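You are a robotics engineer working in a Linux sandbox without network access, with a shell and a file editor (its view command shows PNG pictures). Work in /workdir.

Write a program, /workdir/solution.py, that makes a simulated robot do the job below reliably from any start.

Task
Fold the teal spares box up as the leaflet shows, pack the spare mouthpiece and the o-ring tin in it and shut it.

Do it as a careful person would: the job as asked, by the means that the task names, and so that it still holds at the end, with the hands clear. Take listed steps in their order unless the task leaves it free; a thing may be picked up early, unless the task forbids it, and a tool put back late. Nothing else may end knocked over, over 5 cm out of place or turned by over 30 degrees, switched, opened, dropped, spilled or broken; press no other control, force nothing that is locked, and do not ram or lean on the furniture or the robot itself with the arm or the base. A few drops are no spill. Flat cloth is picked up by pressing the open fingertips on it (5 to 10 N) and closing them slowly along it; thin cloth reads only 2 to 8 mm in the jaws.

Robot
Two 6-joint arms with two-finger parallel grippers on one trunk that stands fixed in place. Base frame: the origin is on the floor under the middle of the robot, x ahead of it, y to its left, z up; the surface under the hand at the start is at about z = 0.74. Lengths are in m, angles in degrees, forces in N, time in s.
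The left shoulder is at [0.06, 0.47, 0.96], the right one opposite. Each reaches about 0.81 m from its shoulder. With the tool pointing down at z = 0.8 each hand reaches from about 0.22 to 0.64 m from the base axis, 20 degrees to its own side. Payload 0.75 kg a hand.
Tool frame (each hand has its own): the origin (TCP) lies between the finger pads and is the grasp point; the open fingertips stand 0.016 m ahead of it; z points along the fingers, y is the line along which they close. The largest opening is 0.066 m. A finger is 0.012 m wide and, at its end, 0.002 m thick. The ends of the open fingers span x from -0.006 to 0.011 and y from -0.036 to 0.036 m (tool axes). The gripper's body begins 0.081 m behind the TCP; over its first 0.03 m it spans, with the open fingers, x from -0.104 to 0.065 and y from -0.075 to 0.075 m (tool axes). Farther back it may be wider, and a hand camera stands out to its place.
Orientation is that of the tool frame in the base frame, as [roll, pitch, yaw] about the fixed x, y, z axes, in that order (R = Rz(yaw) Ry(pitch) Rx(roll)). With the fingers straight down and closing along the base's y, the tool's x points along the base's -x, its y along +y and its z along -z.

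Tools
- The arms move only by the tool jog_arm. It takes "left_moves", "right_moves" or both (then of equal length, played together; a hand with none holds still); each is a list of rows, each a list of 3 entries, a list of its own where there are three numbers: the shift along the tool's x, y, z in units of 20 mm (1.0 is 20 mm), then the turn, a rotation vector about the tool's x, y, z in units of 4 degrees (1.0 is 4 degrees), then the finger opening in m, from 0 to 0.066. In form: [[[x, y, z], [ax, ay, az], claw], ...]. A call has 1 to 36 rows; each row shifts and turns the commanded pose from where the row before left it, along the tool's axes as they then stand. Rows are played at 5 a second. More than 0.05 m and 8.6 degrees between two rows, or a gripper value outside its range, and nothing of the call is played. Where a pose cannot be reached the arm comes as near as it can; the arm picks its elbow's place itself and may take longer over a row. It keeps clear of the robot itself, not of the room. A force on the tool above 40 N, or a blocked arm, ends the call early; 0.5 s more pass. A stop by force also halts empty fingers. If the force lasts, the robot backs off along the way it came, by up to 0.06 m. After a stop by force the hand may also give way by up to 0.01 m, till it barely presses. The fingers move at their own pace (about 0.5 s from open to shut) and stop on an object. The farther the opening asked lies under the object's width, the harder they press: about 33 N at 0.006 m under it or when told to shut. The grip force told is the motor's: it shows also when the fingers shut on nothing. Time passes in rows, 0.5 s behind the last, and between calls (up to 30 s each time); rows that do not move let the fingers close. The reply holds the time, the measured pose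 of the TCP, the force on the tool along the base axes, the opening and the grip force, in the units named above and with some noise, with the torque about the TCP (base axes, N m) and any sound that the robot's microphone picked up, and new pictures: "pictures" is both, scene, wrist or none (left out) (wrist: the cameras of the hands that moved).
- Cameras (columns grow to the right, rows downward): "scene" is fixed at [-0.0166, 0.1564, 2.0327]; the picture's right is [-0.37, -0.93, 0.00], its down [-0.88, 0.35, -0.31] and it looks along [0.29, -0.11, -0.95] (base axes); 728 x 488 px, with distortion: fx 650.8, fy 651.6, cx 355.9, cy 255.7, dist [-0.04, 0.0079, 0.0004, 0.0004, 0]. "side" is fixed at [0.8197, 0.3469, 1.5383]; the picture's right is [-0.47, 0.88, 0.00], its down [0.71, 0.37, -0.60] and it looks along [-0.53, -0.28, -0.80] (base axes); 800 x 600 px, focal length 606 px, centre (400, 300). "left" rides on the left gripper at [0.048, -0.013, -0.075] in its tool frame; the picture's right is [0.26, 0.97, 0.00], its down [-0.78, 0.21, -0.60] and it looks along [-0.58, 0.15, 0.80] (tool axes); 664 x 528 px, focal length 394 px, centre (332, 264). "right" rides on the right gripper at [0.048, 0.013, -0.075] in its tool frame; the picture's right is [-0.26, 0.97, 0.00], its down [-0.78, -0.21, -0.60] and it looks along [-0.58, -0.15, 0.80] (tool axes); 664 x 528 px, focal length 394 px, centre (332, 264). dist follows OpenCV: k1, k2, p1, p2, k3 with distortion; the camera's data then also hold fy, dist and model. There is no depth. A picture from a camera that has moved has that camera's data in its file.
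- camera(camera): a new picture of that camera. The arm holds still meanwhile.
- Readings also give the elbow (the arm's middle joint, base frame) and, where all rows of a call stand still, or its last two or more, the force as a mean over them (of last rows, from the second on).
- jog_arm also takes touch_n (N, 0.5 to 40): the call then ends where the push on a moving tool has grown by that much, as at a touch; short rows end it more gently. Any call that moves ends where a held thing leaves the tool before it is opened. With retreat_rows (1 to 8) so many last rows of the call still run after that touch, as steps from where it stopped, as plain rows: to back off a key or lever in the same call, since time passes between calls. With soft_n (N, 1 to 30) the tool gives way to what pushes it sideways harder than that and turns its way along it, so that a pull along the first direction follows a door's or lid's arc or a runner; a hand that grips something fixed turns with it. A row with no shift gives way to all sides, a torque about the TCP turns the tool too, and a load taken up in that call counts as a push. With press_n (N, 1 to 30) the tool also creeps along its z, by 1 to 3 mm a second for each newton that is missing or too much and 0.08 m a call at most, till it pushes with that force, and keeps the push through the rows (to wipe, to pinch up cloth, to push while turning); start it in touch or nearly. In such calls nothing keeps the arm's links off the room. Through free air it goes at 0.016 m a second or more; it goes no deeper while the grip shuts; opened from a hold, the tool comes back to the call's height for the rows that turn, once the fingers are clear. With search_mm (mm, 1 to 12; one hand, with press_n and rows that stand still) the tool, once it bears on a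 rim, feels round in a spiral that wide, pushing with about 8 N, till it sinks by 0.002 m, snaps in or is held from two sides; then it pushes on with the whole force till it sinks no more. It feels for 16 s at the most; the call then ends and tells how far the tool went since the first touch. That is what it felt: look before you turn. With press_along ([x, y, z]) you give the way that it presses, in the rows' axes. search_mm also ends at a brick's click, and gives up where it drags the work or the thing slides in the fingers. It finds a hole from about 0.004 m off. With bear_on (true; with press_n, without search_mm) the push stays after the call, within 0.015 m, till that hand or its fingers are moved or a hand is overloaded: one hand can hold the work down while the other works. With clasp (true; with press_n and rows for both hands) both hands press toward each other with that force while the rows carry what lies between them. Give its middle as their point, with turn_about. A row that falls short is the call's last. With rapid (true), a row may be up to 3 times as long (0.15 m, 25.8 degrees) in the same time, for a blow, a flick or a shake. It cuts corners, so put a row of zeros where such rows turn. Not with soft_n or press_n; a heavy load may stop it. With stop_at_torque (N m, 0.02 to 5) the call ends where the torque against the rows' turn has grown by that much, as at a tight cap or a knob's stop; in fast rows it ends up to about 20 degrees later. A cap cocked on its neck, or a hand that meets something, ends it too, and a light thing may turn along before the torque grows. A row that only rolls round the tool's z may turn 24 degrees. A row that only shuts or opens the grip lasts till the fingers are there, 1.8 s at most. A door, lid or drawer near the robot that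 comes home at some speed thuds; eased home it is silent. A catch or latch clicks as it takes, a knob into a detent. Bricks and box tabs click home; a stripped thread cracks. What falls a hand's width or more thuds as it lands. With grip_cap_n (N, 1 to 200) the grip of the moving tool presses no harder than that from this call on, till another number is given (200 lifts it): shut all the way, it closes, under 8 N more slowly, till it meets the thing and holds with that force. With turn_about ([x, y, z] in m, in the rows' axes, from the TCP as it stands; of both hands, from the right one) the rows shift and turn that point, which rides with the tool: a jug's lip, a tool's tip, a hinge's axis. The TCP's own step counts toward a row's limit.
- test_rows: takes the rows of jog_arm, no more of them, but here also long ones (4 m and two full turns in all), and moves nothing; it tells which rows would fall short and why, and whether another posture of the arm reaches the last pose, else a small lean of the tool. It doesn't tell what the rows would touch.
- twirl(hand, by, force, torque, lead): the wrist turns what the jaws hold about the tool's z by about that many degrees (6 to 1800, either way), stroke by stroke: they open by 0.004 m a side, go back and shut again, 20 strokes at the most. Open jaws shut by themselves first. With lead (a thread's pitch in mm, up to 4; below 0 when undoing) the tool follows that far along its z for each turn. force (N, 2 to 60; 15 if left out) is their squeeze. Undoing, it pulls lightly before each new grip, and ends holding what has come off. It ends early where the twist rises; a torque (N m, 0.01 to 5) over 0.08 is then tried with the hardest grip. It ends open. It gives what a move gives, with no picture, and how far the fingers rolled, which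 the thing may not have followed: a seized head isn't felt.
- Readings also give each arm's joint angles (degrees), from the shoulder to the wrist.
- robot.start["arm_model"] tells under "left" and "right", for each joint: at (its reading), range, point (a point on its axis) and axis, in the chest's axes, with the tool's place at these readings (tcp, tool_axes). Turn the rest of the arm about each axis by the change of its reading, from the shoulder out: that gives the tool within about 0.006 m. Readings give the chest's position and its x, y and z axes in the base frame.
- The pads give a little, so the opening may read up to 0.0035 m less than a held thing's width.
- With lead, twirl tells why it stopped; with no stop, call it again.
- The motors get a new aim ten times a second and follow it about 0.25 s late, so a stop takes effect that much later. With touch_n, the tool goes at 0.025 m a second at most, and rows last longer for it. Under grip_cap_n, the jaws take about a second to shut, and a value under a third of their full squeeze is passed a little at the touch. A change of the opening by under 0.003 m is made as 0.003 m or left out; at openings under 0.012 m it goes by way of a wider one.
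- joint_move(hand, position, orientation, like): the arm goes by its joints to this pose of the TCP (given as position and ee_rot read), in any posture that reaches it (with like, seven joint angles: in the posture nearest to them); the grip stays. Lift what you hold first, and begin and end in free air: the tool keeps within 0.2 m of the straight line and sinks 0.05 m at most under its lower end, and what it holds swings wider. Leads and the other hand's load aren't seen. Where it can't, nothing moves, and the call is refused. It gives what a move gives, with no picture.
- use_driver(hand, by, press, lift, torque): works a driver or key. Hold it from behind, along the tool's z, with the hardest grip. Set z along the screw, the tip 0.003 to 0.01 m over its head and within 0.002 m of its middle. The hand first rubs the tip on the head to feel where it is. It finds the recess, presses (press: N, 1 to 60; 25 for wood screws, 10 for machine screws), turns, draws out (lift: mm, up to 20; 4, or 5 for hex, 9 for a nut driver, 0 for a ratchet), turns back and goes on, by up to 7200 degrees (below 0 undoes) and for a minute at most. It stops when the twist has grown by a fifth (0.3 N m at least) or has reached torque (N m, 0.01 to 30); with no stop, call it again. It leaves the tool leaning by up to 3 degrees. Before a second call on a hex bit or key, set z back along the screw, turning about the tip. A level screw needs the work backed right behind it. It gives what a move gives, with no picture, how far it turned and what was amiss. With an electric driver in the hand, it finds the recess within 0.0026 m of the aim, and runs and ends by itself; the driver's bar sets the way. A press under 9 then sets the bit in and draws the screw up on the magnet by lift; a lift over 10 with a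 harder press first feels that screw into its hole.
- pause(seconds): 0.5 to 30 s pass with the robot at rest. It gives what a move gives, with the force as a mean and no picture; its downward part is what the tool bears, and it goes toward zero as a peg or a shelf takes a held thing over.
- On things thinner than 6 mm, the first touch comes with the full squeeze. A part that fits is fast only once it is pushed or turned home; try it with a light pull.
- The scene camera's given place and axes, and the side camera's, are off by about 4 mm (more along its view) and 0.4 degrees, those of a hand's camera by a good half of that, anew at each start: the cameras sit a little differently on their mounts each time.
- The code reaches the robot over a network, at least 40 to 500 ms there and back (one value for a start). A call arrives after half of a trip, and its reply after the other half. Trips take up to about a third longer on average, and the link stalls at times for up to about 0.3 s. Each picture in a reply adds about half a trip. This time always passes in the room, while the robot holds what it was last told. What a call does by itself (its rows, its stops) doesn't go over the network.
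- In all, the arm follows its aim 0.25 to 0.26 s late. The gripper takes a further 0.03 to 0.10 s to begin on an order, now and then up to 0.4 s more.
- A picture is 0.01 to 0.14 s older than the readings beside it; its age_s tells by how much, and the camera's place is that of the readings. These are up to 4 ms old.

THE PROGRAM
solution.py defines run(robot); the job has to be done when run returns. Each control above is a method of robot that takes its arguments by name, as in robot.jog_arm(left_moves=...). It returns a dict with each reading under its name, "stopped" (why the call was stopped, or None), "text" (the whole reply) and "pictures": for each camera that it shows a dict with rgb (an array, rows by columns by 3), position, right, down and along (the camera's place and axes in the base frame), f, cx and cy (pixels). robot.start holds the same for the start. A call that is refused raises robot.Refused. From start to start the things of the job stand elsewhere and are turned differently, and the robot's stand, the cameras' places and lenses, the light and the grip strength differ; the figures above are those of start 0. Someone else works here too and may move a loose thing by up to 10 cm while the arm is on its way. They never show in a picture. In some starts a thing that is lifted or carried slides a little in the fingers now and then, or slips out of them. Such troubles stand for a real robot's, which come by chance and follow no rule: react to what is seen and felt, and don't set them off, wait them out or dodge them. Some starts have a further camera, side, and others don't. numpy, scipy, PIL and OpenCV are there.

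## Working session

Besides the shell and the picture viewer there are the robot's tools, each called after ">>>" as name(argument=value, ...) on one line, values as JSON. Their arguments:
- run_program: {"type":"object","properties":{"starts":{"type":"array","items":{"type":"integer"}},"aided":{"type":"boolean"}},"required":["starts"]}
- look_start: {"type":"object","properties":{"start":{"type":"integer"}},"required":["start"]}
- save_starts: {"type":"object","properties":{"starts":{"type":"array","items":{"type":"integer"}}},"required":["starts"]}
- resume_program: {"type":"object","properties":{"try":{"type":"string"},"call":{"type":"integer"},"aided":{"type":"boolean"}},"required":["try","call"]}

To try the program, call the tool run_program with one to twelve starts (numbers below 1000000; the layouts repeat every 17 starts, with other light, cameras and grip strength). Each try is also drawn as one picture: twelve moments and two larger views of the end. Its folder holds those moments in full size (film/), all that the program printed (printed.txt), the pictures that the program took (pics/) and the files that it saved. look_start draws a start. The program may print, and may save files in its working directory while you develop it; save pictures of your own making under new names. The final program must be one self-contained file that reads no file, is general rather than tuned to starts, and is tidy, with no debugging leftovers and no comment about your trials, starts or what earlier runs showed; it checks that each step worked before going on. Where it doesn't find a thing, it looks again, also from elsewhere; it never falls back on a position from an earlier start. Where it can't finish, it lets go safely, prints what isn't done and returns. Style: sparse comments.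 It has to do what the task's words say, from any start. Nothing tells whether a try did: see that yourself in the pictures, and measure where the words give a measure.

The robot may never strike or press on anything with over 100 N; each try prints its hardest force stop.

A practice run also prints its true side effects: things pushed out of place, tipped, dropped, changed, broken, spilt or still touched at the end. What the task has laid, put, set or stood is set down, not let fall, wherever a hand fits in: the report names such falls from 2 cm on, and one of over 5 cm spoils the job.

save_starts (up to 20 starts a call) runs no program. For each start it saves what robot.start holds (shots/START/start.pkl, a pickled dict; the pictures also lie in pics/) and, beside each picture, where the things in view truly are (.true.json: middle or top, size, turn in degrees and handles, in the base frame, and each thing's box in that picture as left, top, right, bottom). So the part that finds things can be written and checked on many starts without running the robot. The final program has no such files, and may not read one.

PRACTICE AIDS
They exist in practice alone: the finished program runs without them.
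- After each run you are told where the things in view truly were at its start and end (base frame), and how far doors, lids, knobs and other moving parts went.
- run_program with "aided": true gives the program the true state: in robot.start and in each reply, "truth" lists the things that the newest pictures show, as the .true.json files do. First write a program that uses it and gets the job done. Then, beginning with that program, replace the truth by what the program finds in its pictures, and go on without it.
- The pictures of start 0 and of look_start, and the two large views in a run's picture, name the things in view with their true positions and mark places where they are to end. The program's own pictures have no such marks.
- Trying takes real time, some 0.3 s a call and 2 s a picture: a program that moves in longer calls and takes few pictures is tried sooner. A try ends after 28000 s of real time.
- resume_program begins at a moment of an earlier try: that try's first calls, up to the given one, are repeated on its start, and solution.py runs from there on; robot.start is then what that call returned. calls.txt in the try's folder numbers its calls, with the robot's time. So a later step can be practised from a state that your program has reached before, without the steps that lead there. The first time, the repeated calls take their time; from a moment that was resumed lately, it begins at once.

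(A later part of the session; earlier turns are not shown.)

```bash
cd /workdir; ls; wc -l src/*.py; cat build.sh; cat src/extra.py
```

```text
__pycache__
build.sh
dev
mk.sh
old
pics
runs
shots
solution.py
src
start0
tmp
  240 src/a_arm.py
   98 src/b_box.py
  347 src/c_see.py
  175 src/d_bench.py
  105 src/dev.py
  486 src/e_job.py
   11 src/extra.py
 1462 total
# build.sh final | dev [run call [upto]]
cd /workdir; cat src/a_arm.py src/b_box.py src/c_see.py src/d_bench.py src/e_job.py > solution.py
if [ "$1" = dev ]; then cat src/dev.py >> solution.py
  if [ -n "$2" ] && [ "$2" != - ]; then echo "RES=('$(basename runs/$(echo $2 | sed 's/\./_start/'))',$3)" >> solution.py; else echo "RES=None" >> solution.py; fi
  echo "UPTO=${4:-99}" >> solution.py; [ -f src/extra.py ] && cat src/extra.py >> solution.py
fi; python3 -m py_compile solution.py
_go=Bench.go
def go(s,*a,**k):
    _go(s,*a,**k)
    f=sys._getframe(1)
    if f.f_code.co_name!='shut': return
    s.robot.T={}; s.picture('scene'); s.picture('right'); T=s.robot.T; t=true_shape(T,s.box.x[:SHAPE]); Q=turn(Z,s.box.place[2])
    say(f.f_lineno%100,'dv %.1f'%(t[1]-s.box.place[1]),' '.join('%s%.0f'%(SH[h],T[TN[h]]['now']) for h in ('back','lid','flap') if TN[h] in T),*[('%s %s F%s'%(h[0],(Q.T@(s.arms[h].here().p-s.arms[h].goal.p))[1:],np.round(Q.T@s.arms[h].force).astype(int)[1:])) for h in HANDS])
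Bench.go=go
_until=Job.until
Job.until=lambda s,w,d,a,o=(),tries=3:_until(s,w,d,a,o,1)
Job.let_go=lambda s:None
```

```bash
cd /workdir; cat src/a_arm.py src/b_box.py
```

```text
import re
from collections import namedtuple
from functools import partial

import cv2
import numpy as np
from scipy.ndimage import map_coordinates
from scipy.optimize import least_squares
from scipy.spatial.transform import Rotation

# Lengths are in mm and angles in degrees; metres appear only at the robot's interface.
HANDS = ('left', 'right')
TABLE = 740.0
STAND = 208.0  # Up to this x, the robot's stand overhangs the table.
OPEN, EMPTY = 66.0, 10.0
CORNER = 8.7
Pose = namedtuple('Pose', 'p R gap push', defaults=[np.zeros(3)])


class Failed(Exception):
    pass


def unit(v):
    v = np.asarray(v, float)
    return v / np.linalg.norm(v)


def turn(axis, angle):
    return Rotation.from_rotvec(unit(axis) * angle, degrees=True).as_matrix()


def cos(a):
    return np.cos(np.radians(a))


def sin(a):
    return np.sin(np.radians(a))


X, Y, Z = np.eye(3)


def aim(heading, dip, roll=0.0):
    """Fingers pointing along a heading and dipping; at roll 0 the camera is underneath."""
    return turn(Z, heading) @ turn(Y, dip + 90) @ turn(Z, roll)


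def tip(point, R, gap=0.0, finger=0, across=3.5, push=(0, 0, 0)):
    """The pose that puts a fingertip (-1, +1 along tool y; 0: their middle) at a point."""
    return Pose(np.asarray(point, float) - R @ [across, finger * gap / 2, 16.0], R, gap,
                np.asarray(push, float))


# ---------------------------------------------------------------- arms

UPPER, FORE, HAND, CRANK = 305.9, 300.0, 199.7, 11.3
STIFFNESS = np.array([60.0, 175.0, 150.0, 45.0, 100.0, 30.0])


class Arm:
    """Kinematics of one arm, with the errors of its readings and its joint friction."""

    def __init__(self, name):
        self.name = name
        self.side = 1 if name == 'left' else -1
        self.shoulder = np.array([60.0, 470.0 * self.side, 960.0])
        self.error = np.zeros(12)
        self.sag = np.array([0.0, 1.05, 0.5, 0.0, 0.0, 0.0])
        self.friction = np.array([0.25, 0.68, 0.42, 0.15, 0.12, 0.35])
        self.slack, self.bent = np.zeros(6), np.zeros(6)
        self.command = self.goal = self.joints = self.read = None

    def inverse(self, p, R):
        w = p - HAND * R[:, 2] - self.shoulder
        d = np.linalg.norm(w)
        if d > UPPER + FORE - 2:
            raise Failed('the %s hand cannot reach' % self.name)
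        heading, rise = np.degrees([np.arctan2(w[1], w[0]), np.arcsin(w[2] / d)])
        a = np.degrees(np.arccos((UPPER ** 2 + d * d - FORE ** 2) / (2 * UPPER * d)))
        b = np.degrees(np.arccos((FORE ** 2 + d * d - UPPER ** 2) / (2 * FORE * d)))
        M = aim(heading, b - rise).T @ R
        wrist = np.degrees([np.arctan2(M[1, 2], M[0, 2]), np.arccos(np.clip(M[2, 2], -1, 1)),
                            np.arctan2(M[2, 1], -M[2, 0])])
        return np.r_[-self.side * heading, 90 - rise - a - CRANK, a + b + CRANK, wrist]

    def forward(self, q):
        heading = -self.side * q[0]
        upper, fore = aim(heading, q[1] + CRANK - 90), aim(heading, q[1] + q[2] - 90)
        R = fore @ Rotation.from_euler('ZYZ', q[3:], degrees=True).as_matrix()
        return self.shoulder + UPPER * upper[:, 2] + FORE * fore[:, 2] + HAND * R[:, 2], R

    def raised(self, pose, height):
        """The pose at no less than a height above the table; drawn toward the shoulder if that is out of reach."""
        p = np.maximum(pose.p, [-np.inf, -np.inf, TABLE + height])
        w = p - HAND * pose.R[:, 2] - self.shoulder
        excess = max(1 - np.sqrt(max(590 ** 2 - w[2] ** 2, 1)) / np.hypot(*w[:2]), 0)
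        return Pose(p - excess * w * [1, 1, 0], pose.R, pose.gap)

    def true_pose(self, q, error=None):
        e = self.error if error is None else error
        p, R = self.forward(q + e[:6])
        return p + R @ e[6:9] + e[9:], R

    def joints_for(self, pose):
        e = self.error
        return self.inverse(pose.p - pose.R @ e[6:9] - e[9:], pose.R) - e[:6]

    def take(self, reply):
        p = 1000 * np.array(reply[self.name + '_position'])
        R = Rotation.from_euler('xyz', reply[self.name + '_ee_rot'], degrees=True).as_matrix()
        self.read = Pose(p, R, 1000 * reply[self.name + '_opening'])
        self.force = np.array(reply[self.name + '_wrist_force'])

    def here(self):
        return Pose(*self.true_pose(self.inverse(*self.read[:2])), self.read.gap)

    def restart(self):
        """After a stop the arm is told to stay where it is."""
        self.joints = self.inverse(*self.read[:2])
        self.command = self.forward(self.joints - self.sag * self.levers(self.joints))
        self.goal = self.here()._replace(gap=(self.goal or self.read).gap)
        self.slack[:], self.bent = 0, np.zeros(6)

    def levers(self, q):
        elbow, fore = UPPER * sin(q[1] + CRANK), FORE * cos(q[1] + q[2] - 90)
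        hand = HAND * self.forward(q)[1][:, 2] @ aim(-self.side * q[0], 0)[:, 2]
        return np.array([1, (elbow + fore + 0.15 * hand) / 450, (fore + 0.4 * hand) / 280, 1, 1, 1])

    def bend(self, q, push):
        """How far the soft joints' aims must lie ahead for the fingertips to push with that force."""
        if not push.any():
            return np.zeros(6)
        ends = [p + 16 * R[:, 2] for p, R in map(self.forward, np.vstack([q, q + 0.01 * np.eye(6)]))]
        return np.degrees((np.array(ends[1:]) - ends[0]) / np.radians(0.01) / 1000 @ push / STIFFNESS)

    def learn(self):
        """Adapts sag and friction to where a free move came to rest."""
        miss = np.clip(self.inverse(*self.read[:2]) - self.joints, -0.5, 0.5)
        self.sag += 0.2 * miss
        self.friction = np.clip(self.friction - 0.15 * miss * self.slack, 0, 1.2)

    def row(self, pose):
        """The jog row to a true pose; each joint's aim leads by its friction."""
        q = self.joints_for(pose)
        bend = self.bend(q, pose.push)
        self.slack = np.clip(self.slack + (q + bend - self.joints - self.bent) / 0.1, -1, 1)
        lead = self.slack * self.friction - self.sag * self.levers(q)
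        p0, R0 = self.command
        p, R = self.command = self.forward(q + bend + lead)
        self.joints, self.bent, self.goal = q, bend, pose
        spin = Rotation.from_matrix(R0.T @ R).as_rotvec(degrees=True)
        return [(R0.T @ (p - p0) / 20).tolist(), (spin / 4).tolist(), float(np.clip(pose.gap, 0, OPEN)) / 1000]


def between(a, b, t):
    spin = Rotation.from_matrix(a.R.T @ b.R).as_rotvec()
    return Pose(a.p + t * (b.p - a.p), a.R @ Rotation.from_rotvec(t * spin).as_matrix(),
                a.gap + t * (b.gap - a.gap), a.push + t * (b.push - a.push))


class Motion:
    def __init__(self, robot):
        self.robot = robot
        self.arms, self.clicks = {h: Arm(h) for h in HANDS}, 0
        self.take(robot.start)
        for arm in self.arms.values():
            arm.restart()

    def take(self, reply):
        self.reply = reply
        self.clicks += reply['text'].count('click')
        for arm in self.arms.values():
            arm.take(reply)

    def play(self, paths):
        """Plays the poses row by row. A call that ends because the jaws lost something is taken up again."""
        while any(paths.values()):
            rows = {h + '_moves': [self.arms[h].row(p) for p in path[:36]] for h, path in paths.items()}
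            self.take(self.robot.jog_arm(**rows))
            stop = self.reply['stopped'] or ('out of reach' if 'out of reach' in self.reply['text'] else None)
            if not stop:
                paths = {h: path[36:] for h, path in paths.items()}
                continue
            count = max(map(len, paths.values()))
            paths = {h: paths.get(h, [arm.goal] * count) for h, arm in self.arms.items()}
            for arm in self.arms.values():
                arm.restart()
            if 'left the tool' not in stop:
                raise Failed(stop)
            row = min(int(re.search(r'row (\d+)', stop).group(1)), count) - 1
            paths = {h: [between(self.arms[h].goal, path[row], t) for t in (0.3, 0.7)] + path[row:]
                     for h, path in paths.items()}

    def grip(self, hand, gap, force=200):
        """Moves the fingers alone; they press no harder than the force from now on."""
        arm = self.arms[hand]
        arm.goal = arm.goal._replace(gap=gap)
        self.take(self.robot.jog_arm(**{hand + '_moves': [[[0, 0, 0], [0, 0, 0], gap / 1000]] * 3}, grip_cap_n=force))
        return arm.read.gap

    def wait(self, seconds):
        self.take(self.robot.pause(seconds=seconds))

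    def move(self, step=25.0, rows=1, **ways):
        """Straight lines through the given true poses, both hands in time with each other."""
        ways = {h: [w] if isinstance(w, Pose) else w for h, w in ways.items()}
        paths = {h: [] for h in ways}
        last = {h: self.arms[h].goal for h in ways}
        for k in range(max(map(len, ways.values()))):
            target = {h: way[min(k, len(way) - 1)] for h, way in ways.items()}
            n = rows
            for h, b in target.items():
                angle = np.degrees(Rotation.from_matrix(last[h].R.T @ b.R).magnitude())
                n = max(n, int(np.ceil(max(np.linalg.norm(b.p - last[h].p) / step, angle / 6,
                                               np.linalg.norm(b.push - last[h].push) / 5) - 1e-6)))
            for h, b in target.items():
                paths[h] += [between(last[h], b, (i + 1) / n) for i in range(n)]
            last = target
        return self.play(paths)

    def swing(self, **targets):
        """Through free air, by the joints."""
        ends = {h: (self.arms[h].joints, self.arms[h].joints_for(t)) for h, t in targets.items()}
        n = 1 + int(max(np.max(abs(b - a) / [4, 4, 4, 8, 6, 8]) for a, b in ends.values()))
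        ways = {h: [Pose(*self.arms[h].true_pose(a + (b - a) * t), targets[h].gap)
                    for t in np.r_[1:n, n - 0.4, n - 0.1, n] / n] for h, (a, b) in ends.items()}
        self.move(step=36, **ways)
        for h in targets:
            self.arms[h].learn()

    def place(self, hand, pose):
        """An absolute move, after which the commanded pose is known again."""
        arm = self.arms[hand]
        q = arm.joints_for(pose)
        p, R = arm.forward(q)
        self.take(self.robot.joint_move(hand=hand, position=(p / 1000).tolist(),
                                        orientation=Rotation.from_matrix(R).as_euler('xyz', degrees=True).tolist()))
        arm.command, arm.joints, arm.goal = (p, R), q, pose._replace(gap=arm.goal.gap)
        arm.slack[:] = 0


# ---------------------------------------------------------------- the box
# Box frame: u across the box, v toward the lid, w up from the table. Names end in the sign of u.

CARD = 1.6
Panel = namedtuple('Panel', 'parent pivot axis outline')


def make_panels():
    def strip(near, v0, far, v1):
        return [(-near, v0), (near, v0), (far, v1), (-far, v1)]

    flat = {'base': (None, (0, 0), X, strip(81, -59.6, 81, 59.6)),
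            'front': ('base', (0, -59.6), -X, strip(79.4, -59.6, 79.4, -113.7)),
            'top': ('front', (0, -113.7), -X, strip(78.6, -113.7, 78.6, -118.3)),
            'inner': ('top', (0, -118.3), -X, strip(78.6, -118.3, 75.7, -171.5)),
            'back': ('base', (0, 59.6), X, strip(79.4, 59.6, 79.4, 113.7)),
            'lid': ('back', (0, 113.7), X, strip(77.5, 113.7, 77.5, 225.5)),
            'flap': ('lid', (0, 225.5), X, strip(73, 225.5, 61.4, 271.7))}
    outlines = {'side': [(81, -58), (135, -58), (135, 58), (81, 58)],
                'front ear': [(82.5, -57.2), (133.5, -57.2), (133.5, -97.5), (123.5, -117.8), (82.5, -117.8)],
                'back ear': [(82.5, 57.2), (133.5, 57.2), (133.5, 95.4), (123.5, 115.4), (82.5, 115.4)],
                'wing': [(77.5, 118), (87.9, 120.2), (100.4, 130), (112.9, 147.3), (124.3, 169.4),
                         (124.3, 202), (77.5, 220.7)]}
    for s in (1, -1):
        hinges = {'side': ('base', (81 * s, 0), -s * Y), 'front ear': (named('side', s), (0, -57.2), -X),
                  'back ear': (named('side', s), (0, 57.2), X), 'wing': ('lid', (77.5 * s, 0), -s * Y)}
        for part, hinge in hinges.items():
            flat[named(part, s)] = hinge + ([(s * u, v) for u, v in outlines[part]],)
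    panels = {}
    for name, (parent, pivot, axis, outline) in flat.items():
        outline = np.array(outline, float)
        if cv2.contourArea(outline.astype(np.float32), oriented=True) < 0:
            outline = outline[::-1]
        panels[name] = Panel(parent, np.r_[pivot, 0.0], axis, np.c_[outline, np.zeros(len(outline))])
    return panels


def named(part, s):
    return part + ('+' if s > 0 else '-')


def spin(vector):
    return cv2.Rodrigues(np.radians(np.asarray(vector, float)))[0]


PANELS = make_panels()
HINGES = list(PANELS)[1:]
SHAPE = 3 + len(HINGES)


def placements(shape):
    """Each panel's rotation and shift, from the box's x, y, yaw and hinge angles."""
    placed = {'base': (spin(Z * shape[2]), np.array([shape[0], shape[1], TABLE + CARD / 2]))}
    for name, angle in zip(HINGES, shape[3:]):
        panel = PANELS[name]
        R, t = placed[panel.parent]
        fold = spin(panel.axis * angle)
        placed[name] = R @ fold, t + R @ (panel.pivot - fold @ panel.pivot)
    return np.array([R for R, _ in placed.values()]), np.array([t for _, t in placed.values()])


def first_hit(placed, origin, rays):
    """How far along each ray the box is met; inf where it is missed."""
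    depth = np.full((len(PANELS), len(rays)), np.inf)
    for i, (panel, R, t) in enumerate(zip(PANELS.values(), *placed)):
        o, d = (origin - t) @ R, rays @ R
        s = -o[2] / np.where(abs(d[:, 2]) < 1e-9, 1e-9, d[:, 2])
        at = o + s[:, None] * d
        inward = np.cross(Z, np.roll(panel.outline, -1, 0) - panel.outline)
        inside = (at @ inward.T >= (inward * panel.outline).sum(1)).all(1) & (s > 0)
        depth[i, inside] = s[inside]
    return depth.min(0)


def rim_points(spacing=4.0):
    """Points along all outlines: their panel, place, direction and whether the card is cut there."""
    owner, points, ways = [], [], []
    for i, panel in enumerate(PANELS.values()):
        for a, b in zip(panel.outline, np.roll(panel.outline, -1, 0)):
            n = int(np.linalg.norm(b - a) / spacing)
            for point in np.linspace(a, b, 2 * n + 1)[1::2]:
                on_tab = point[1] < -171 and 25 < abs(point[0]) < 65
                if not on_tab:
                    owner.append(i), points.append(point), ways.append(unit(b - a))
    beyond = np.array(points) + 2 * np.cross(ways, Z) - Z
    cut = np.isinf(first_hit(placements(np.zeros(SHAPE)), Z * (TABLE + CARD / 2 + 1), beyond))
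    return np.array(owner), np.array(points), np.array(ways), cut


RIM_OWNER, RIM, RIM_WAY, RIM_CUT = rim_points()


def on(panel, pose, **angles):
    """A pose given on the flat blank, carried along with its panel."""
    R, t = (m[list(PANELS).index(panel)] for m in placements([0, 0, 0] + [angles.get(h, 0) for h in HINGES]))
    return Pose(R @ pose.p + t - TABLE * Z, R @ pose.R, pose.gap, R @ pose.push)
```

```bash
cd /workdir; cat src/d_bench.py
```

```text
# ---------------------------------------------------------------- moving and looking round the box

def shifted(pose, shift, gap=None):
    return Pose(pose.p + shift, pose.R, pose.gap if gap is None else gap)


def from_above(point, heading, gap):
    return tip(point, aim(heading, 90), gap)


class Bench(Motion):
    """Poses are given in the frame of the box, as far as it is known."""

    def __init__(self, robot):
        super().__init__(robot)
        self.box = Tracker(self)
        self.items = {}

    def world(self, pose, place=None):
        x, y, yaw = self.box.place if place is None else place
        Q = turn(Z, yaw)
        return Pose(Q @ pose.p + [x, y, TABLE], Q @ pose.R, pose.gap, Q @ pose.push)

    def go(self, step=25.0, rows=1, **ways):
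        self.move(step, rows, **{h: [self.world(p) for p in ([w] if isinstance(w, Pose) else w)]
                                 for h, w in ways.items()})

    def fly(self, **poses):
        self.swing(**{h: self.world(p) for h, p in poses.items()})

    def rise(self, *hands, height=105):
        """Takes the push off the hands and lifts them straight up, above the box's walls."""
        arms = [self.arms[h] for h in hands]
        self.move(**{arm.name: [shifted(arm.goal, 0), arm.raised(arm.goal, height)] for arm in arms})

    def approach(self, **poses):
        """Comes to the poses from above and looks once more before anything is touched."""
        self.rise(*poses)
        self.fly(**{h: shifted(p, max(105 - p.p[2], 0) * Z) for h, p in poses.items()})
        self.go(**poses)
        self.check(*[h for h, p in poses.items() if p.gap > 0] or ['scene'])

    def hold_down(self, hand, pose):
        self.go(**{hand: shifted(pose, 4 * Z)})
        self.go(4, **{hand: [shifted(pose, 0), pose]})

    def let_go(self):
        """Opens both hands a little and takes them up and away from the box."""
        for hand, arm in self.arms.items():
            self.move(**{hand: shifted(arm.goal, 0)})
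            self.grip(hand, min(max(arm.read.gap, arm.goal.gap) + 22, OPEN))
            self.move(**{hand: shifted(arm.goal, (20 * Z - 45 * arm.goal.R[:, 2]) * (arm.goal.p[2] < TABLE + 200))})
        self.rise(*HANDS, height=200)

    def stand_back(self):
        """Leaves the fixed camera a free view."""
        self.rise(*HANDS, height=220)
        self.swing(**{h: tip([360, 470 * arm.side, 1000], aim(0, 70), OPEN) for h, arm in self.arms.items()})

    def overlook(self):
        self.rise(*HANDS, height=220)
        self.swing(**{h: tip([360, 200 * arm.side, 980], aim(-90 * arm.side, 75), OPEN) for h, arm in self.arms.items()})

    def watch(self):
        """Both hands' cameras look at the box from their sides."""
        self.rise(*HANDS, height=130)
        heights = {'left': 140 + 2.5 * min(self.box['back'], 30), 'right': 140}
        self.fly(**{h: tip([0, arm.side * heights[h], heights[h]], aim(-90 * arm.side, 62), OPEN)
                    for h, arm in self.arms.items()})

    def picture(self, camera):
        return Picture(camera, self.robot.camera(camera=camera)['pictures'][camera])

    def look(self, *cameras, outcomes=(), span=45):
        """Brings the estimate up to date; if the pictures don't fit it, the box is sought anew, turned within a span."""
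        pictures = {camera: self.picture(camera) for camera in cameras}
        if span < 180 and self.box.update(list(pictures.values()), outcomes):
            return
        pictures['scene'] = pictures.get('scene') or self.picture('scene')
        before = self.box.place
        self.box.search(pictures.values() if span == 180 else [pictures['scene']], span)
        if not self.box.update(list(pictures.values()), outcomes):
            self.box.moved_to(before)
            raise Failed('the box was not recognised')

    def look_round(self, *stands, **how):
        """Looks from one stand after another until the box is recognised."""
        for stand in stands:
            stand()
            try:
                return self.look(*HANDS, 'scene', **how)
            except Failed as trouble:
                print('Looking again: %s.' % trouble)
        raise Failed('the box was not found')

    def check(self, *cameras):
        before = self.box.place
        self.look(*cameras)
        if (abs(self.box.place - before) > [20, 20, 8]).any():
            raise Failed('the box has moved')

    def survey(self, count=4):
        """Views of the flat blank from several sides tell how each arm truly stands."""
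        views = [([0, 70, 140], 62, 0), ([30, 40, 80], 80, 90), ([-40, 30, 70], 50, -10), ([0, 70, 90], 42, 90)]
        self.watch()
        for hand, arm in self.arms.items():
            middle = np.r_[np.clip(self.box.place[:2], [340, -60], [400, 60]), TABLE]
            for point, dip, roll in views[:count] + views[:1]:
                R = aim(-90 * arm.side, dip, -roll * arm.side)
                self.swing(**{hand: tip(middle + np.multiply(point, [1, arm.side, 1]), R, OPEN)})
                self.look(hand)
            self.watch()

    def spot(self, item, camera, near=None):
        picture = self.picture(camera)
        window = ((220, -520), (640, 560)) if near is None else (near[:2] - 75, near[:2] + 75)
        finder = picture.find_tin if item == 'tin' else picture.find_mouthpiece
        return finder(self.box.camera(picture), *window)

    def sightings(self, item):
        """Where it was seen last, where the fixed camera sees it, and then where the hands' cameras do."""
        yield self.items.pop(item, None)
        self.stand_back()
        yield self.spot(item, 'scene')
        for hand, arm in self.arms.items():
            for y in (380, 230, 80):
                self.stand_back()
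                self.swing(**{hand: from_above([280, y * arm.side, TABLE + 230], 0, OPEN)})
                yield self.spot(item, hand)

    def pick(self, item):
        """Takes the item from above; gives the hand that holds it."""
        for place in self.sightings(item):
            if place is None:
                continue
            hand = 'left' if place[1] > self.box.place[1] else 'right'
            self.rise(hand, height=220 if self.box['back'] > 15 else 120)
            for height in (130, 70):
                # The jaws close across the mouthpiece's tube.
                heading = place[2] % 180 - 180 * (hand == 'left') if item == 'mouthpiece' else 0
                self.swing(**{hand: from_above([*place[:2], TABLE + height], heading, OPEN)})
                place = self.spot(item, hand, place)
                if place is None:
                    break
            else:
                self.items[item] = place
                grasp = from_above([*place[:2], TABLE + 3], heading, 46 if item == 'mouthpiece' else 62)
                self.move(12, **{hand: [shifted(grasp, 35 * Z), grasp]})
                if self.grip(hand, 0, 20) > EMPTY:
                    return hand
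                raise Failed('the %s was missed' % item)
        raise Failed('the %s was not found' % item)

    def carry(self, item, hand, pose, height):
        """Sets the held item down at the pose, by way of the given height, and looks where it lies."""
        arm = self.arms[hand]
        start, width = arm.goal, arm.read.gap
        way = [arm.raised(p, height) for p in (start, between(start, pose, 0.5), pose)]
        try:
            for target in way + [arm.raised(pose, min(height, 90)), shifted(pose, 22 * Z)]:
                self.move(15, **{hand: target})
                if arm.read.gap < EMPTY:
                    raise Failed('the %s slipped from the fingers' % item)
            # A thing that has rolled over in the jaws hangs lower.
            self.move(8, **{hand: shifted(pose, np.clip(width - arm.read.gap, 0, 13) * Z)})
        except Failed:
            if arm.read.gap >= EMPTY:
                self.move(15, **{hand: [arm.raised(arm.goal, height), way[0], start]})
            raise
        self.grip(hand, min(arm.read.gap + 12, OPEN))
        self.rise(hand, height=90)
        self.grip(hand, OPEN)
        self.items[item] = self.spot(item, hand, pose.p)
```

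```bash
cd /workdir; cat src/e_job.py
```

```text
# ---------------------------------------------------------------- the job

HOME = np.array([345.0, -10.0, 0.0])
LID_DOWN, LID_UP = HOME - [0, 30, 0], HOME + [0, 40, 0]
FRONT_GRIP = tip([8, -57.3, 34], turn(Y, -45) @ aim(90, 91, 90), push=-6 * Z)
ITEMS = ('mouthpiece', 'tin')


def rising(angle):
    return np.array([0.0, cos(angle), sin(angle)])


def level_tip(side, d, w, inward=0.0, up=0.0, dip=83, gap=0.0, finger=1):
    """A fingertip (1: the lower, -1: the upper) with its edge along u, d toward that hand's side of the box."""
    return tip([0, side * d, w], aim(-90 * side, dip, -90 * side), gap, side * finger, push=(0, -side * inward, up))


def side_tip(s, d, w, inward=0.0, up=0.0, gap=OPEN):
    """The corner of the outer fingertip, d toward a side wall."""
    R = turn(Y, 7 * s) @ aim(-90 * s, 50)
    return tip([s * d, s * 40, w], R, gap, 1, CORNER, (-s * inward, 0, up))


def swept(at, hinge, radius, angle, inward, along, **more):
    """The fingertip on an arc round a hinge; it pushes toward the hinge and along the arc."""
    c, s = cos(angle), sin(angle)
    return at(hinge + radius * c, radius * s - 0.8, inward * c + along * s, along * c - inward * s, **more)


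def pressing(u, v, heading, dip=50, against=(0, 0)):
    return tip([u, v, CARD - 1], aim(heading, dip), across=CORNER, push=(*against, -13))


def overbend(angle, wanted, usual):
    """Card springs back, so a fold is taken beyond its aim; farther if the usual amount just fell short."""
    return usual + 1.2 * (wanted - angle) * (angle > wanted - 14)


def flap_grip(back, lid, flap, gap=0.0, depth=18, off=0):
    return on('flap', tip([0, 271.7 - depth, off], aim(-90, 0, -90), gap), back=back, lid=lid, flap=flap)


def flap_grips(start, end):
    return [flap_grip(*angles) for angles in np.linspace(start, end, 2 + int(max(abs(np.subtract(end, start))) / 7))]


class Job(Bench):
    def __init__(self, robot):
        super().__init__(robot)
        self.tries, self.pressed, self.gripping = 0, 0, False

    def until(self, what, done, act, outcomes=(), tries=3):
        """Repeats an action until the pictures show that it has worked."""
        for self.tries in range(tries):
            if done():
                return
            try:
                self.look(*act(), 'scene', outcomes=[{}, *outcomes])
            except Failed as trouble:
                print('%s: %s' % (what, trouble))
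                self.let_go()
                self.gripping = False
                self.look_round(self.watch, self.stand_back, self.overlook, outcomes=[{}, *outcomes])
        if not done():
            raise Failed('could not ' + what)

    def lies_at(self, place):
        return (abs(self.box.place - place) < [12, 12, 5]).all()

    def begin(self):
        for hand, arm in self.arms.items():
            self.place(hand, tip([360, 470 * arm.side, 1000], aim(0, 70), OPEN))
        self.look_round(self.stand_back, self.overlook, span=180)
        self.items = {item: self.spot(item, 'scene') for item in ITEMS}
        self.survey(2)

    def clear_way(self):
        """Sets the two spares aside if they lie where the blank or the hands will go."""
        for item, x in zip(ITEMS, (390, 330)):
            seen = self.spot(item, 'scene')
            if seen is not None:
                self.items[item] = seen

            def aside():
                return self.items.get(item) is not None and not -262 < self.items[item][1] < 300

            def move_it():
                hand = self.pick(item)
                goal = self.arms[hand].goal
                place = [x, 325 if hand == 'left' else -278, goal.p[2] - 0.5]
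                self.carry(item, hand, goal._replace(p=np.array(place)), 45)
                return hand,

            self.until('set the %s aside' % item, aside, move_it, tries=4)

    def drag(self, target):
        """Slides the open blank under two fingertips."""
        def stage():
            self.watch()
            start = self.box.place
            change = (target - start) / max(1, abs(target[2] - start[2]) / 60)
            ways = {}
            for hand, arm in self.arms.items():
                offset = np.clip(370 - start[0], -40, 40) * X + turn(Z, -change[2] / 2) @ Y * 80 * arm.side
                points = [turn(Z, t * change[2]) @ offset + np.r_[(start + t * change)[:2], TABLE + CARD - 1]
                          for t in np.linspace(0, 1, 2 + int(max(abs(change) / [6, 6, 2])))]
                pushes = [-6 * Z] + [3.5 * unit(b - a) - 6 * Z for a, b in zip(points, points[1:])]
                ways[hand] = [tip(p, aim(-90 * arm.side, 62), across=CORNER, push=f) for p, f in zip(points, pushes)]
            self.swing(**{h: shifted(way[0], 85 * Z) for h, way in ways.items()})
            self.check('scene')
            self.move(**{h: shifted(way[0], 5 * Z) for h, way in ways.items()})
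            self.move(8, **{h: [shifted(way[0], 0), way[0]] for h, way in ways.items()})
            self.move(**ways)
            lags = {h: (way[-1].p - self.arms[h].here().p) * [1, 1, 0] for h, way in ways.items()}
            self.move(4, **{h: way[-1]._replace(p=way[-1].p + np.clip(lags[h], -15, 15)) for h, way in ways.items()})
            self.box.moved_to(start + change, 8.0)
            self.watch()
            return HANDS

        self.until('slide the blank into reach', lambda: self.lies_at(target), stage, tries=5)

    def pry(self, hand, at, edge, *lifts):
        """Lands a fingertip beside a flat edge, slides it against it and lifts the edge by friction.

        Each lift but the last is held for a while; the gap that it leaves lets the fingertip in farther."""
        for lift in lifts:
            self.go(**{hand: [at(edge + 9, 15), at(edge + 5.5, 3)]})
            self.go(2, 2, **{hand: [at(edge + 4.5, 0), at(edge + 4.5, -0.5, 0, -5)]})
            self.go(2, 2, **{hand: [at(edge, -0.5, 5, -5), at(edge, -0.5, 7.5, -5)]})
            self.go(6, **{hand: lift})
            if lift is not lifts[-1]:
                self.wait(8)
                self.go(3, **{hand: [lift[-2], shifted(lift[-3], 0)]})

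    def fold_side(self, s, place):
        (hand, other), name = HANDS[::s], named('side', s)
        at, hold = partial(side_tip, s), pressing(-39 * s, 38 * s, 90 * s, 53, (4 * s, 0))

        def get_ready(d, w):
            self.drag(place)
            self.approach(**{hand: at(d, w), other: shifted(hold, 30 * Z)})
            self.hold_down(other, hold)

        def lift_edge():
            get_ready(145, 40)
            self.pry(hand, at, 135, [swept(at, 81, 54, a, 4.5, 1 + a / 20) for a in range(0, 33, 4)])
            self.go(**{hand: [at(135, 34), at(147, 34)]})
            self.rise(other, height=50)
            return hand,

        def fold():
            angle = self.box[name]
            top = overbend(angle, 86, 146)
            way = [swept(at, 81, 42, a, 0, 2, gap=np.interp(a, [80, 110], [OPEN, 35])) for a in np.linspace(84, top, 7)]
            if angle < 45:
                get_ready(145, 40)
                self.go(**{hand: [at(143, 10), at(141, 2)]})
                way[:0] = [at(139, -0.5), at(132, -0.5, 2)] + [at(79 + 54 * cos(a), 54 * sin(a) - 11, 2, 1.5)
                                                                for a in range(22, 71, 12)]
            else:
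                get_ready(115, 85)
                way[:0] = [at(115, 42)]
            self.go(**{hand: way})
            self.wait(10)
            self.go(**{hand: [swept(at, 81, 42, 115, 0, 0, gap=45), at(81, 42), at(105, 42), at(105, 85)]})
            self.watch()
            return HANDS

        self.until('lift a side wall', lambda: self.box[name] > 2.5, lift_edge, [{name: 8}], tries=8)
        self.until('fold a side wall', lambda: self.box[name] > 82, fold,
                   [{name: a, named('front ear', s): -7, named('back ear', s): -7} for a in (25, 55, 85)], tries=4)

    def fold_ear(self, s, end):
        (hand, other), name = HANDS[::end], named('back ear' if end > 0 else 'front ear', s)
        hold = pressing(0, -140 * end, 90 * end)

        def grip(a, gap=0.0, w=37):
            lean = 37 * cos(self.box[named('side', s)])
            return from_above([s * (81 + lean - 31 * sin(a)), end * (57.2 + 31 * cos(a)), w], s * end * (a - 90), gap)

        def fold():
            self.drag(HOME)
            self.approach(**{hand: grip(self.box[name], 36, 85), other: shifted(hold, 30 * Z)})
            angle = self.box[name]
            top = overbend(angle, 88, 150)
            self.hold_down(other, hold)
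            self.go(**{hand: [grip(angle, 36, 65), grip(angle, 36)]})
            self.grip(hand, 0)
            self.go(**{hand: [grip(a) for a in np.linspace(angle, top, 15)]})
            self.wait(8)
            self.go(**{hand: [grip(a) for a in np.linspace(top, 88, 7)]})
            self.grip(hand, 30)
            self.watch()
            return HANDS

        self.until('fold an ear', lambda: self.box[name] > 83, fold, [{name: 45}, {name: 86}], tries=4)

    def fold_front(self):
        at, hold = partial(level_tip, -1), pressing(0, 47, -90, 48)
        edge = partial(at, gap=OPEN)
        closed = {'front': 90, 'top': 90, 'inner': 90}

        def lift_edge():
            self.drag(HOME)
            self.approach(right=edge(182, 50), left=shifted(hold, 80 * Z))
            self.hold_down('left', hold._replace(push=hold.push - 4 * Y))
            lift = [swept(edge, 116, 55.5, a, 4, 0.6 + a / 60) for a in range(0, 56, 5)]
            self.pry('right', edge, 171.5, lift[:6], lift)
            self.go(right=[edge(165, 52), edge(200, 60)])
            self.rise('left')
            return 'right',

        def roll():
            self.drag(HOME)
            self.approach(right=at(190, 50, dip=48), left=shifted(hold, 80 * Z))
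            self.hold_down('left', hold)
            if self.box['front'] < 25:
                self.go(right=at(180, 4, dip=48))
                self.go(10, right=[at(d, w, dip=dip) for d, w, dip in (
                    (165, 3, 48), (158, 26, 44), (146, 48, 40), (128, 70, 38), (100, 85, 38), (75, 90, 38))])
                self.go(right=at(120, 75, dip=38))
            self.go(right=at(150, 40, dip=38))
            self.go(10, right=[at(125, 28, dip=37), at(100, 30, dip=35), at(82, 36.5, 1, 0.5, 32),
                               at(74, 40, 2, 0.5, 30), at(66, 42, 2.5, 0, 30)])
            self.go(rows=3, right=at(71, 42, 2, 0, 28, 28))
            # The lower finger backs the front wall. The upper one rolls the inner wall over, from the crease
            # outward, so that the first of the two creases bends first.
            self.go(6, 3, right=[at(*row, finger=-1) for row in (
                (48, 68, 3, -1, 32, 30), (37, 64, 3, -2, 47, 35), (28, 54, 2, -3, 67, 37),
                (25, 39, 1, -3, 84, 37), (31, 23, 0, -3, 93, 32), (40, 13, -1, -3, 97, 25))])
            self.wait(6)
            self.go(rows=8, right=at(59, 15, 0, -1, 97))
            self.grip('right', 0)
            for force in (12, 17, 21, 24, 27):
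                if self.clicks < 2:
                    self.go(rows=3, right=at(59, 15, 0, -force, 97))
            self.go(right=at(59, 14, 0, -3, 97))
            self.grip('right', 26)
            self.go(right=at(70, 90, dip=90, gap=26), left=[pressing(0, 49, -90, 45)._replace(push=0 * Z),
                                                           shifted(hold, [0, 15, 90])])
            self.watch()
            return HANDS

        def press_home():
            top = from_above([0, -56, 55.5], 90, 0)
            self.approach(right=shifted(top, 35 * Z))
            self.go(right=shifted(top, 4 * Z))
            for force in (6, 15, 22)[:2 + (self.clicks < 2)]:
                self.go(3, 3, right=top._replace(push=-force * Z))
            self.watch()
            self.pressed += 1
            return HANDS

        def latch():
            if self.box['front'] > 84:
                return press_home()
            self.clicks = self.pressed = 0
            return roll()

        self.clear_way()
        self.until('lift the front wall', lambda: sum(self.box[h] for h in closed) > 8, lift_edge,
                   [{'front': 0, 'top': 10, 'inner': 8}], tries=8)
        self.until('latch the front wall', lambda: self.box['front'] > 84 and self.pressed > (self.clicks < 2), latch,
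                   [{'front': 30, 'top': 11, 'inner': 8}, {'front': 50, 'top': 50, 'inner': 55}, closed],
                   tries=8)
        self.box.lock({**closed, **{named(part, s): 90 for part in ('side', 'front ear') for s in (1, -1)}})

    def slide(self, target, **poses):
        """The right hand takes the box by its front wall and slides it; the left may go along."""
        if not self.gripping:
            self.approach(right=shifted(FRONT_GRIP, 55 * Z, 30))
            self.go(right=shifted(FRONT_GRIP, 0, 30))
            self.gripping = 3 < self.grip('right', 0) < 12
            if not self.gripping:
                raise Failed('the front wall was missed')
        if not self.lies_at(target):
            poses['right'] = FRONT_GRIP._replace(push=-Z)
            self.move(**{h: [self.world(p, place) for place in np.linspace(self.box.place, target, 10)]
                         for h, p in poses.items()})
            self.box.moved_to(target)
        self.go(right=FRONT_GRIP)

    def lid_angles(self):
        return [self.box[h] for h in ('back', 'lid', 'flap')]

    def pinch_flap(self):
        self.approach(left=flap_grip(*self.lid_angles(), 44, -35))
        self.go(left=[flap_grip(*self.lid_angles(), 44, depth) for depth in (-15, 18)])
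        self.grip('left', 0)
        return self.lid_angles()

    def leave_flap(self, *angles):
        self.grip('left', 36)
        self.go(left=flap_grip(*angles, 36, -30))
        return 'left',

    def get_under_lid(self):
        at = partial(level_tip, 1, gap=50)
        self.slide(LID_DOWN)
        self.approach(left=at(282, 60))
        if flap_grip(*self.lid_angles(), depth=-16).p[2] > 8:
            self.go(left=[at(284, 30, dip=54), at(278, 1.5, dip=54)])
            self.go(6, left=[at(262, 1.5, dip=54), at(255, 12, dip=47), at(250, 32, dip=36), at(246, 53, dip=28)])
        else:
            lift = [swept(at, 113.7, r, a, push, 1, dip=dip) for a, r, push, dip in (
                (1, 158, 4, 83), (2, 158, 4, 83), (3, 158, 4, 82), (4, 157.5, 4, 80), (7, 157, 4, 70), (10, 156, 4, 57),
                (13, 155, 4, 45), (16, 153, 3, 37), (19, 149, 1.5, 31), (22, 143, 0, 28))]
            self.pry('left', at, 271.7, [swept(at, 113.7, 158, a, 4, 1) for a in range(1, 12, 2)], lift)
        self.look('left', 'scene', outcomes=[{}, {'back': 12, 'lid': 10, 'flap': 4}])
        if self.box['back'] + self.box['lid'] < 14:
            self.go(left=at(284, 58, dip=50))
            return None
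        self.go(6, left=flap_grip(12, 10, 8, 30, off=13))
        self.go(rows=4, left=flap_grip(12, 10, 8))
        return 12, 10, 8

    def raise_back(self):
        self.slide(self.box.place)
        angles = self.pinch_flap() if self.box['back'] + self.box['lid'] > 25 else self.get_under_lid()
        if angles is None:
            return 'left',
        self.go(left=flap_grips(angles, (50, 18, 0)))
        self.slide(LID_UP, left=flap_grip(50, 18, 0))
        self.go(left=flap_grips((50, 18, 0), (84, 25, -10)))
        self.wait(6)
        self.go(left=flap_grips((84, 25, -10), (54, 60, 0)))
        self.wait(6)
        self.go(left=flap_grips((54, 60, 0), (50, 28, 0)))
        return self.leave_flap(50, 28, 0)

    def fold_wing(self, s):
        name = named('wing', s)

        def grip(a, gap=0.0, out=0):
            pose = tip([s * 115.5, 191.7, 0], aim(-90 - 15 * s, 0, -90 * s), gap)
            return on(name, shifted(pose, -out * pose.R[:, 2]), back=self.box['back'], lid=self.box['lid'], **{name: a})

        def fold():
            self.slide(LID_UP)
            self.approach(left=grip(self.box[name], 44, 95))
            angle = self.box[name]
            top = overbend(angle, 88, 153)
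            self.go(left=[grip(angle, 44, 70), grip(angle, 44)])
            self.grip('left', 0)
            self.go(left=[grip(a) for a in np.linspace(angle, top, 16)])
            self.wait(8)
            self.go(left=[grip(a) for a in np.linspace(top, 95, 7)])
            self.grip('left', 26)
            self.go(left=[grip(95, 26, 95), grip(95, 44, 95)])
            return 'left',

        self.until('fold a wing', lambda: self.box[name] > 83, fold, [{name: 45}, {name: 88}], tries=4)

    def fold_flap(self):
        """The flap is creased only so far that it still presses on the front wall and keeps the lid shut."""
        self.slide(LID_UP)
        angles = self.pinch_flap()
        top = overbend(angles[2], 58, 108)
        self.go(left=flap_grips(angles, (20, 9, top)))
        self.wait(7)
        self.go(left=flap_grips((20, 9, top), (54, 12, 60)))
        self.wait(2)
        self.go(left=flap_grips((54, 12, 60), (40, 15, 62)))
        return self.leave_flap(40, 15, 62)

    def fold_lid(self):
        self.clear_way()
        self.until('raise the back wall', lambda: self.box['back'] > 30 and self.box['lid'] > 15, self.raise_back,
                   [{'back': 20, 'lid': 5, 'flap': 0}, {'back': 45, 'lid': 25, 'flap': 0}], tries=8)
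        for s in (1, -1):
            self.fold_wing(s)
        self.until('fold the flap', lambda: self.box['flap'] > 50, self.fold_flap,
                   [{'back': 32, 'lid': 22, 'flap': a} for a in (30, 60)])
        self.move(left=shifted(self.arms['left'].goal, 30 * Z))
        self.slide(HOME)
        self.go(right=shifted(FRONT_GRIP, 0))
        self.grip('right', 30)
        self.gripping = False
        self.watch()
        self.look(*HANDS, 'scene')

    def pack(self, item):
        def in_box(thing):
            return turn(Z, -self.box.place[2]) @ (self.items[thing] - self.box.place)

        def inside():
            """In the box, and clear of where the wings and the flap will go."""
            return self.items.get(item) is not None and (abs(in_box(item)[:2] - [0, 7]) < [47, 29]).all()

        def put_in():
            self.watch()
            self.check(*HANDS)
            taken = in_box('mouthpiece')[0] if item == 'tin' else 30
            pose = from_above([np.clip(taken - np.copysign(60, taken), -49, 49), 3, CARD + 2.5], 0, 0)
            hand = self.pick(item)
            self.carry(item, hand, self.world(pose), 210 if hand == 'left' else 90)
            return hand,

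        self.until('pack the ' + item, inside, put_in, tries=5)
        self.rise('left', height=215)

    def shut(self):
        """The left hand rolls the lid forward; the right steadies the box and steers the flap in."""
        hinge = np.array([0, 59.7, CARD / 2])

        def lid_tips(back, lid, on_lid=0.0, on_back=0.0):
            # The fingers stay high enough for the gripper's body to clear the table.
            radius = max(30, (54 - 54 * sin(back)) / sin(min(back + lid, 90)))
            upper = hinge + 54 * rising(back) + radius * rising(back + lid) + 1.2 * rising(back + lid - 90)
            span = upper - hinge - [0, 1.2, 41]
            dip, gap = max(np.degrees(np.arctan2(-span[1], span[2])), 22), np.linalg.norm(span)
            if back < 90:
                dip, gap = 22, np.clip(upper[2] - 38, 0, 44)
            return tip(upper, aim(-90, dip, -90), gap, -1, push=on_lid * rising(back + lid + 90) - on_back * Y)

        def right_tips(v, w, push=0 * Z):
            return tip([0, v, w], aim(90, 38), 50, push=push)

        def on_flap(lid, flap, push=0.0, radius=28, off=0):
            point = hinge + 54 * Z + 111.8 * rising(90 + lid) + radius * rising(90 + lid + flap)
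            return right_tips(*(point + (2 + off) * rising(lid + flap))[1:], push * rising(180 + lid + flap))

        self.watch()
        self.fly(right=right_tips(-110, 100), left=shifted(lid_tips(*self.lid_angles()[:2]), [0, 135, 70]))
        self.check(*HANDS)
        back, lid, flap = self.lid_angles()
        start = shifted(lid_tips(back, lid), 25 * Y)
        self.go(right=[right_tips(-80, 44), right_tips(-62.5, 44)], left=[shifted(start, 60 * Y), start])
        self.go(left=[lid_tips(*row) for row in np.linspace((back, lid, 0), (90, 34, 1.5), 9)],
                right=right_tips(-62.5, 44, 1.5 * Y))
        self.go(left=[lid_tips(90, a, 2, 2) for a in range(36, 57, 5)], right=right_tips(-62.5, 44, 3 * Y))
        self.go(left=lid_tips(90, 56, 2), right=[right_tips(-95, 50), right_tips(-100, 95), on_flap(56, flap, off=10)])
        self.go(left=lid_tips(90, 56, 1.5, 2), right=[on_flap(56, a, (a - flap) / 13) for a in np.linspace(flap, 104, 7)])
        tuck = [(60, 105, 3.2, 26), (64, 105, 3.2, 24), (68, 104, 3.2, 22), (72, 102, 3.2, 20)]
        self.go(rows=2, left=[lid_tips(90, row[0], 2.5, 3) for row in tuck], right=[on_flap(*row) for row in tuck])
        self.go(left=lid_tips(90, 74, 3), right=[right_tips(-75, 74), right_tips(-80, 44), right_tips(-62.5, 44)])
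        self.go(left=[lid_tips(90, a, 4, 2) for a in (78, 82, 86, 90)] + [lid_tips(90, 90, 8, 2)],
                right=right_tips(-62.5, 44, 2 * Y))
        self.wait(8)
        self.go(left=[shifted(lid_tips(90, 90), shift) for shift in (0, [0, 10, 8], [0, 40, 70])],
                right=[right_tips(-62.5, 44), right_tips(-70, 44), right_tips(-110, 90)])
        self.watch()
        self.wait(5)
        return HANDS

    def steps(self):
        def sides():
            # Turned like this, the blank leaves room for a hand beside either side wall.
            place = np.array([np.clip(self.box.place[0], 338, 375), -15, 25])
            self.drag(place)
            self.survey()
            for s in (1, -1):
                self.fold_side(s, place)

        def ears():
            for end in (-1, 1):
                for s in (1, -1):
                    self.fold_ear(s, end)

        def shut():
            self.until('shut the lid', lambda: self.box['back'] + self.box['lid'] > 172, self.shut,
                       [{'back': 55, 'lid': 50, 'flap': 62}, {'back': 80, 'lid': 75, 'flap': 85},
                        {'back': 89, 'lid': 91, 'flap': 88}], tries=4)

        return [('find the box', self.begin), ('make room', self.clear_way), ('fold the side walls', sides),
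                ('fold the ears', ears), ('latch the front wall', self.fold_front),
                ('fold the back wall, wings and flap', self.fold_lid),
                *(('pack the ' + item, partial(self.pack, item)) for item in ITEMS), ('shut the lid', shut)]


def run(robot):
    job = Job(robot)
    steps = job.steps()
    try:
        while steps:
            steps[0][1]()
            del steps[0]
        print('The box is folded, packed and shut.')
    except (Failed, robot.Refused) as trouble:
        print('Stopped: %s. Not done: %s.' % (trouble, '; '.join(what for what, _ in steps)))
        try:
            job.let_go()
        except (Failed, robot.Refused) as trouble:
            print('The hands could not be taken clear: %s.' % trouble)
```

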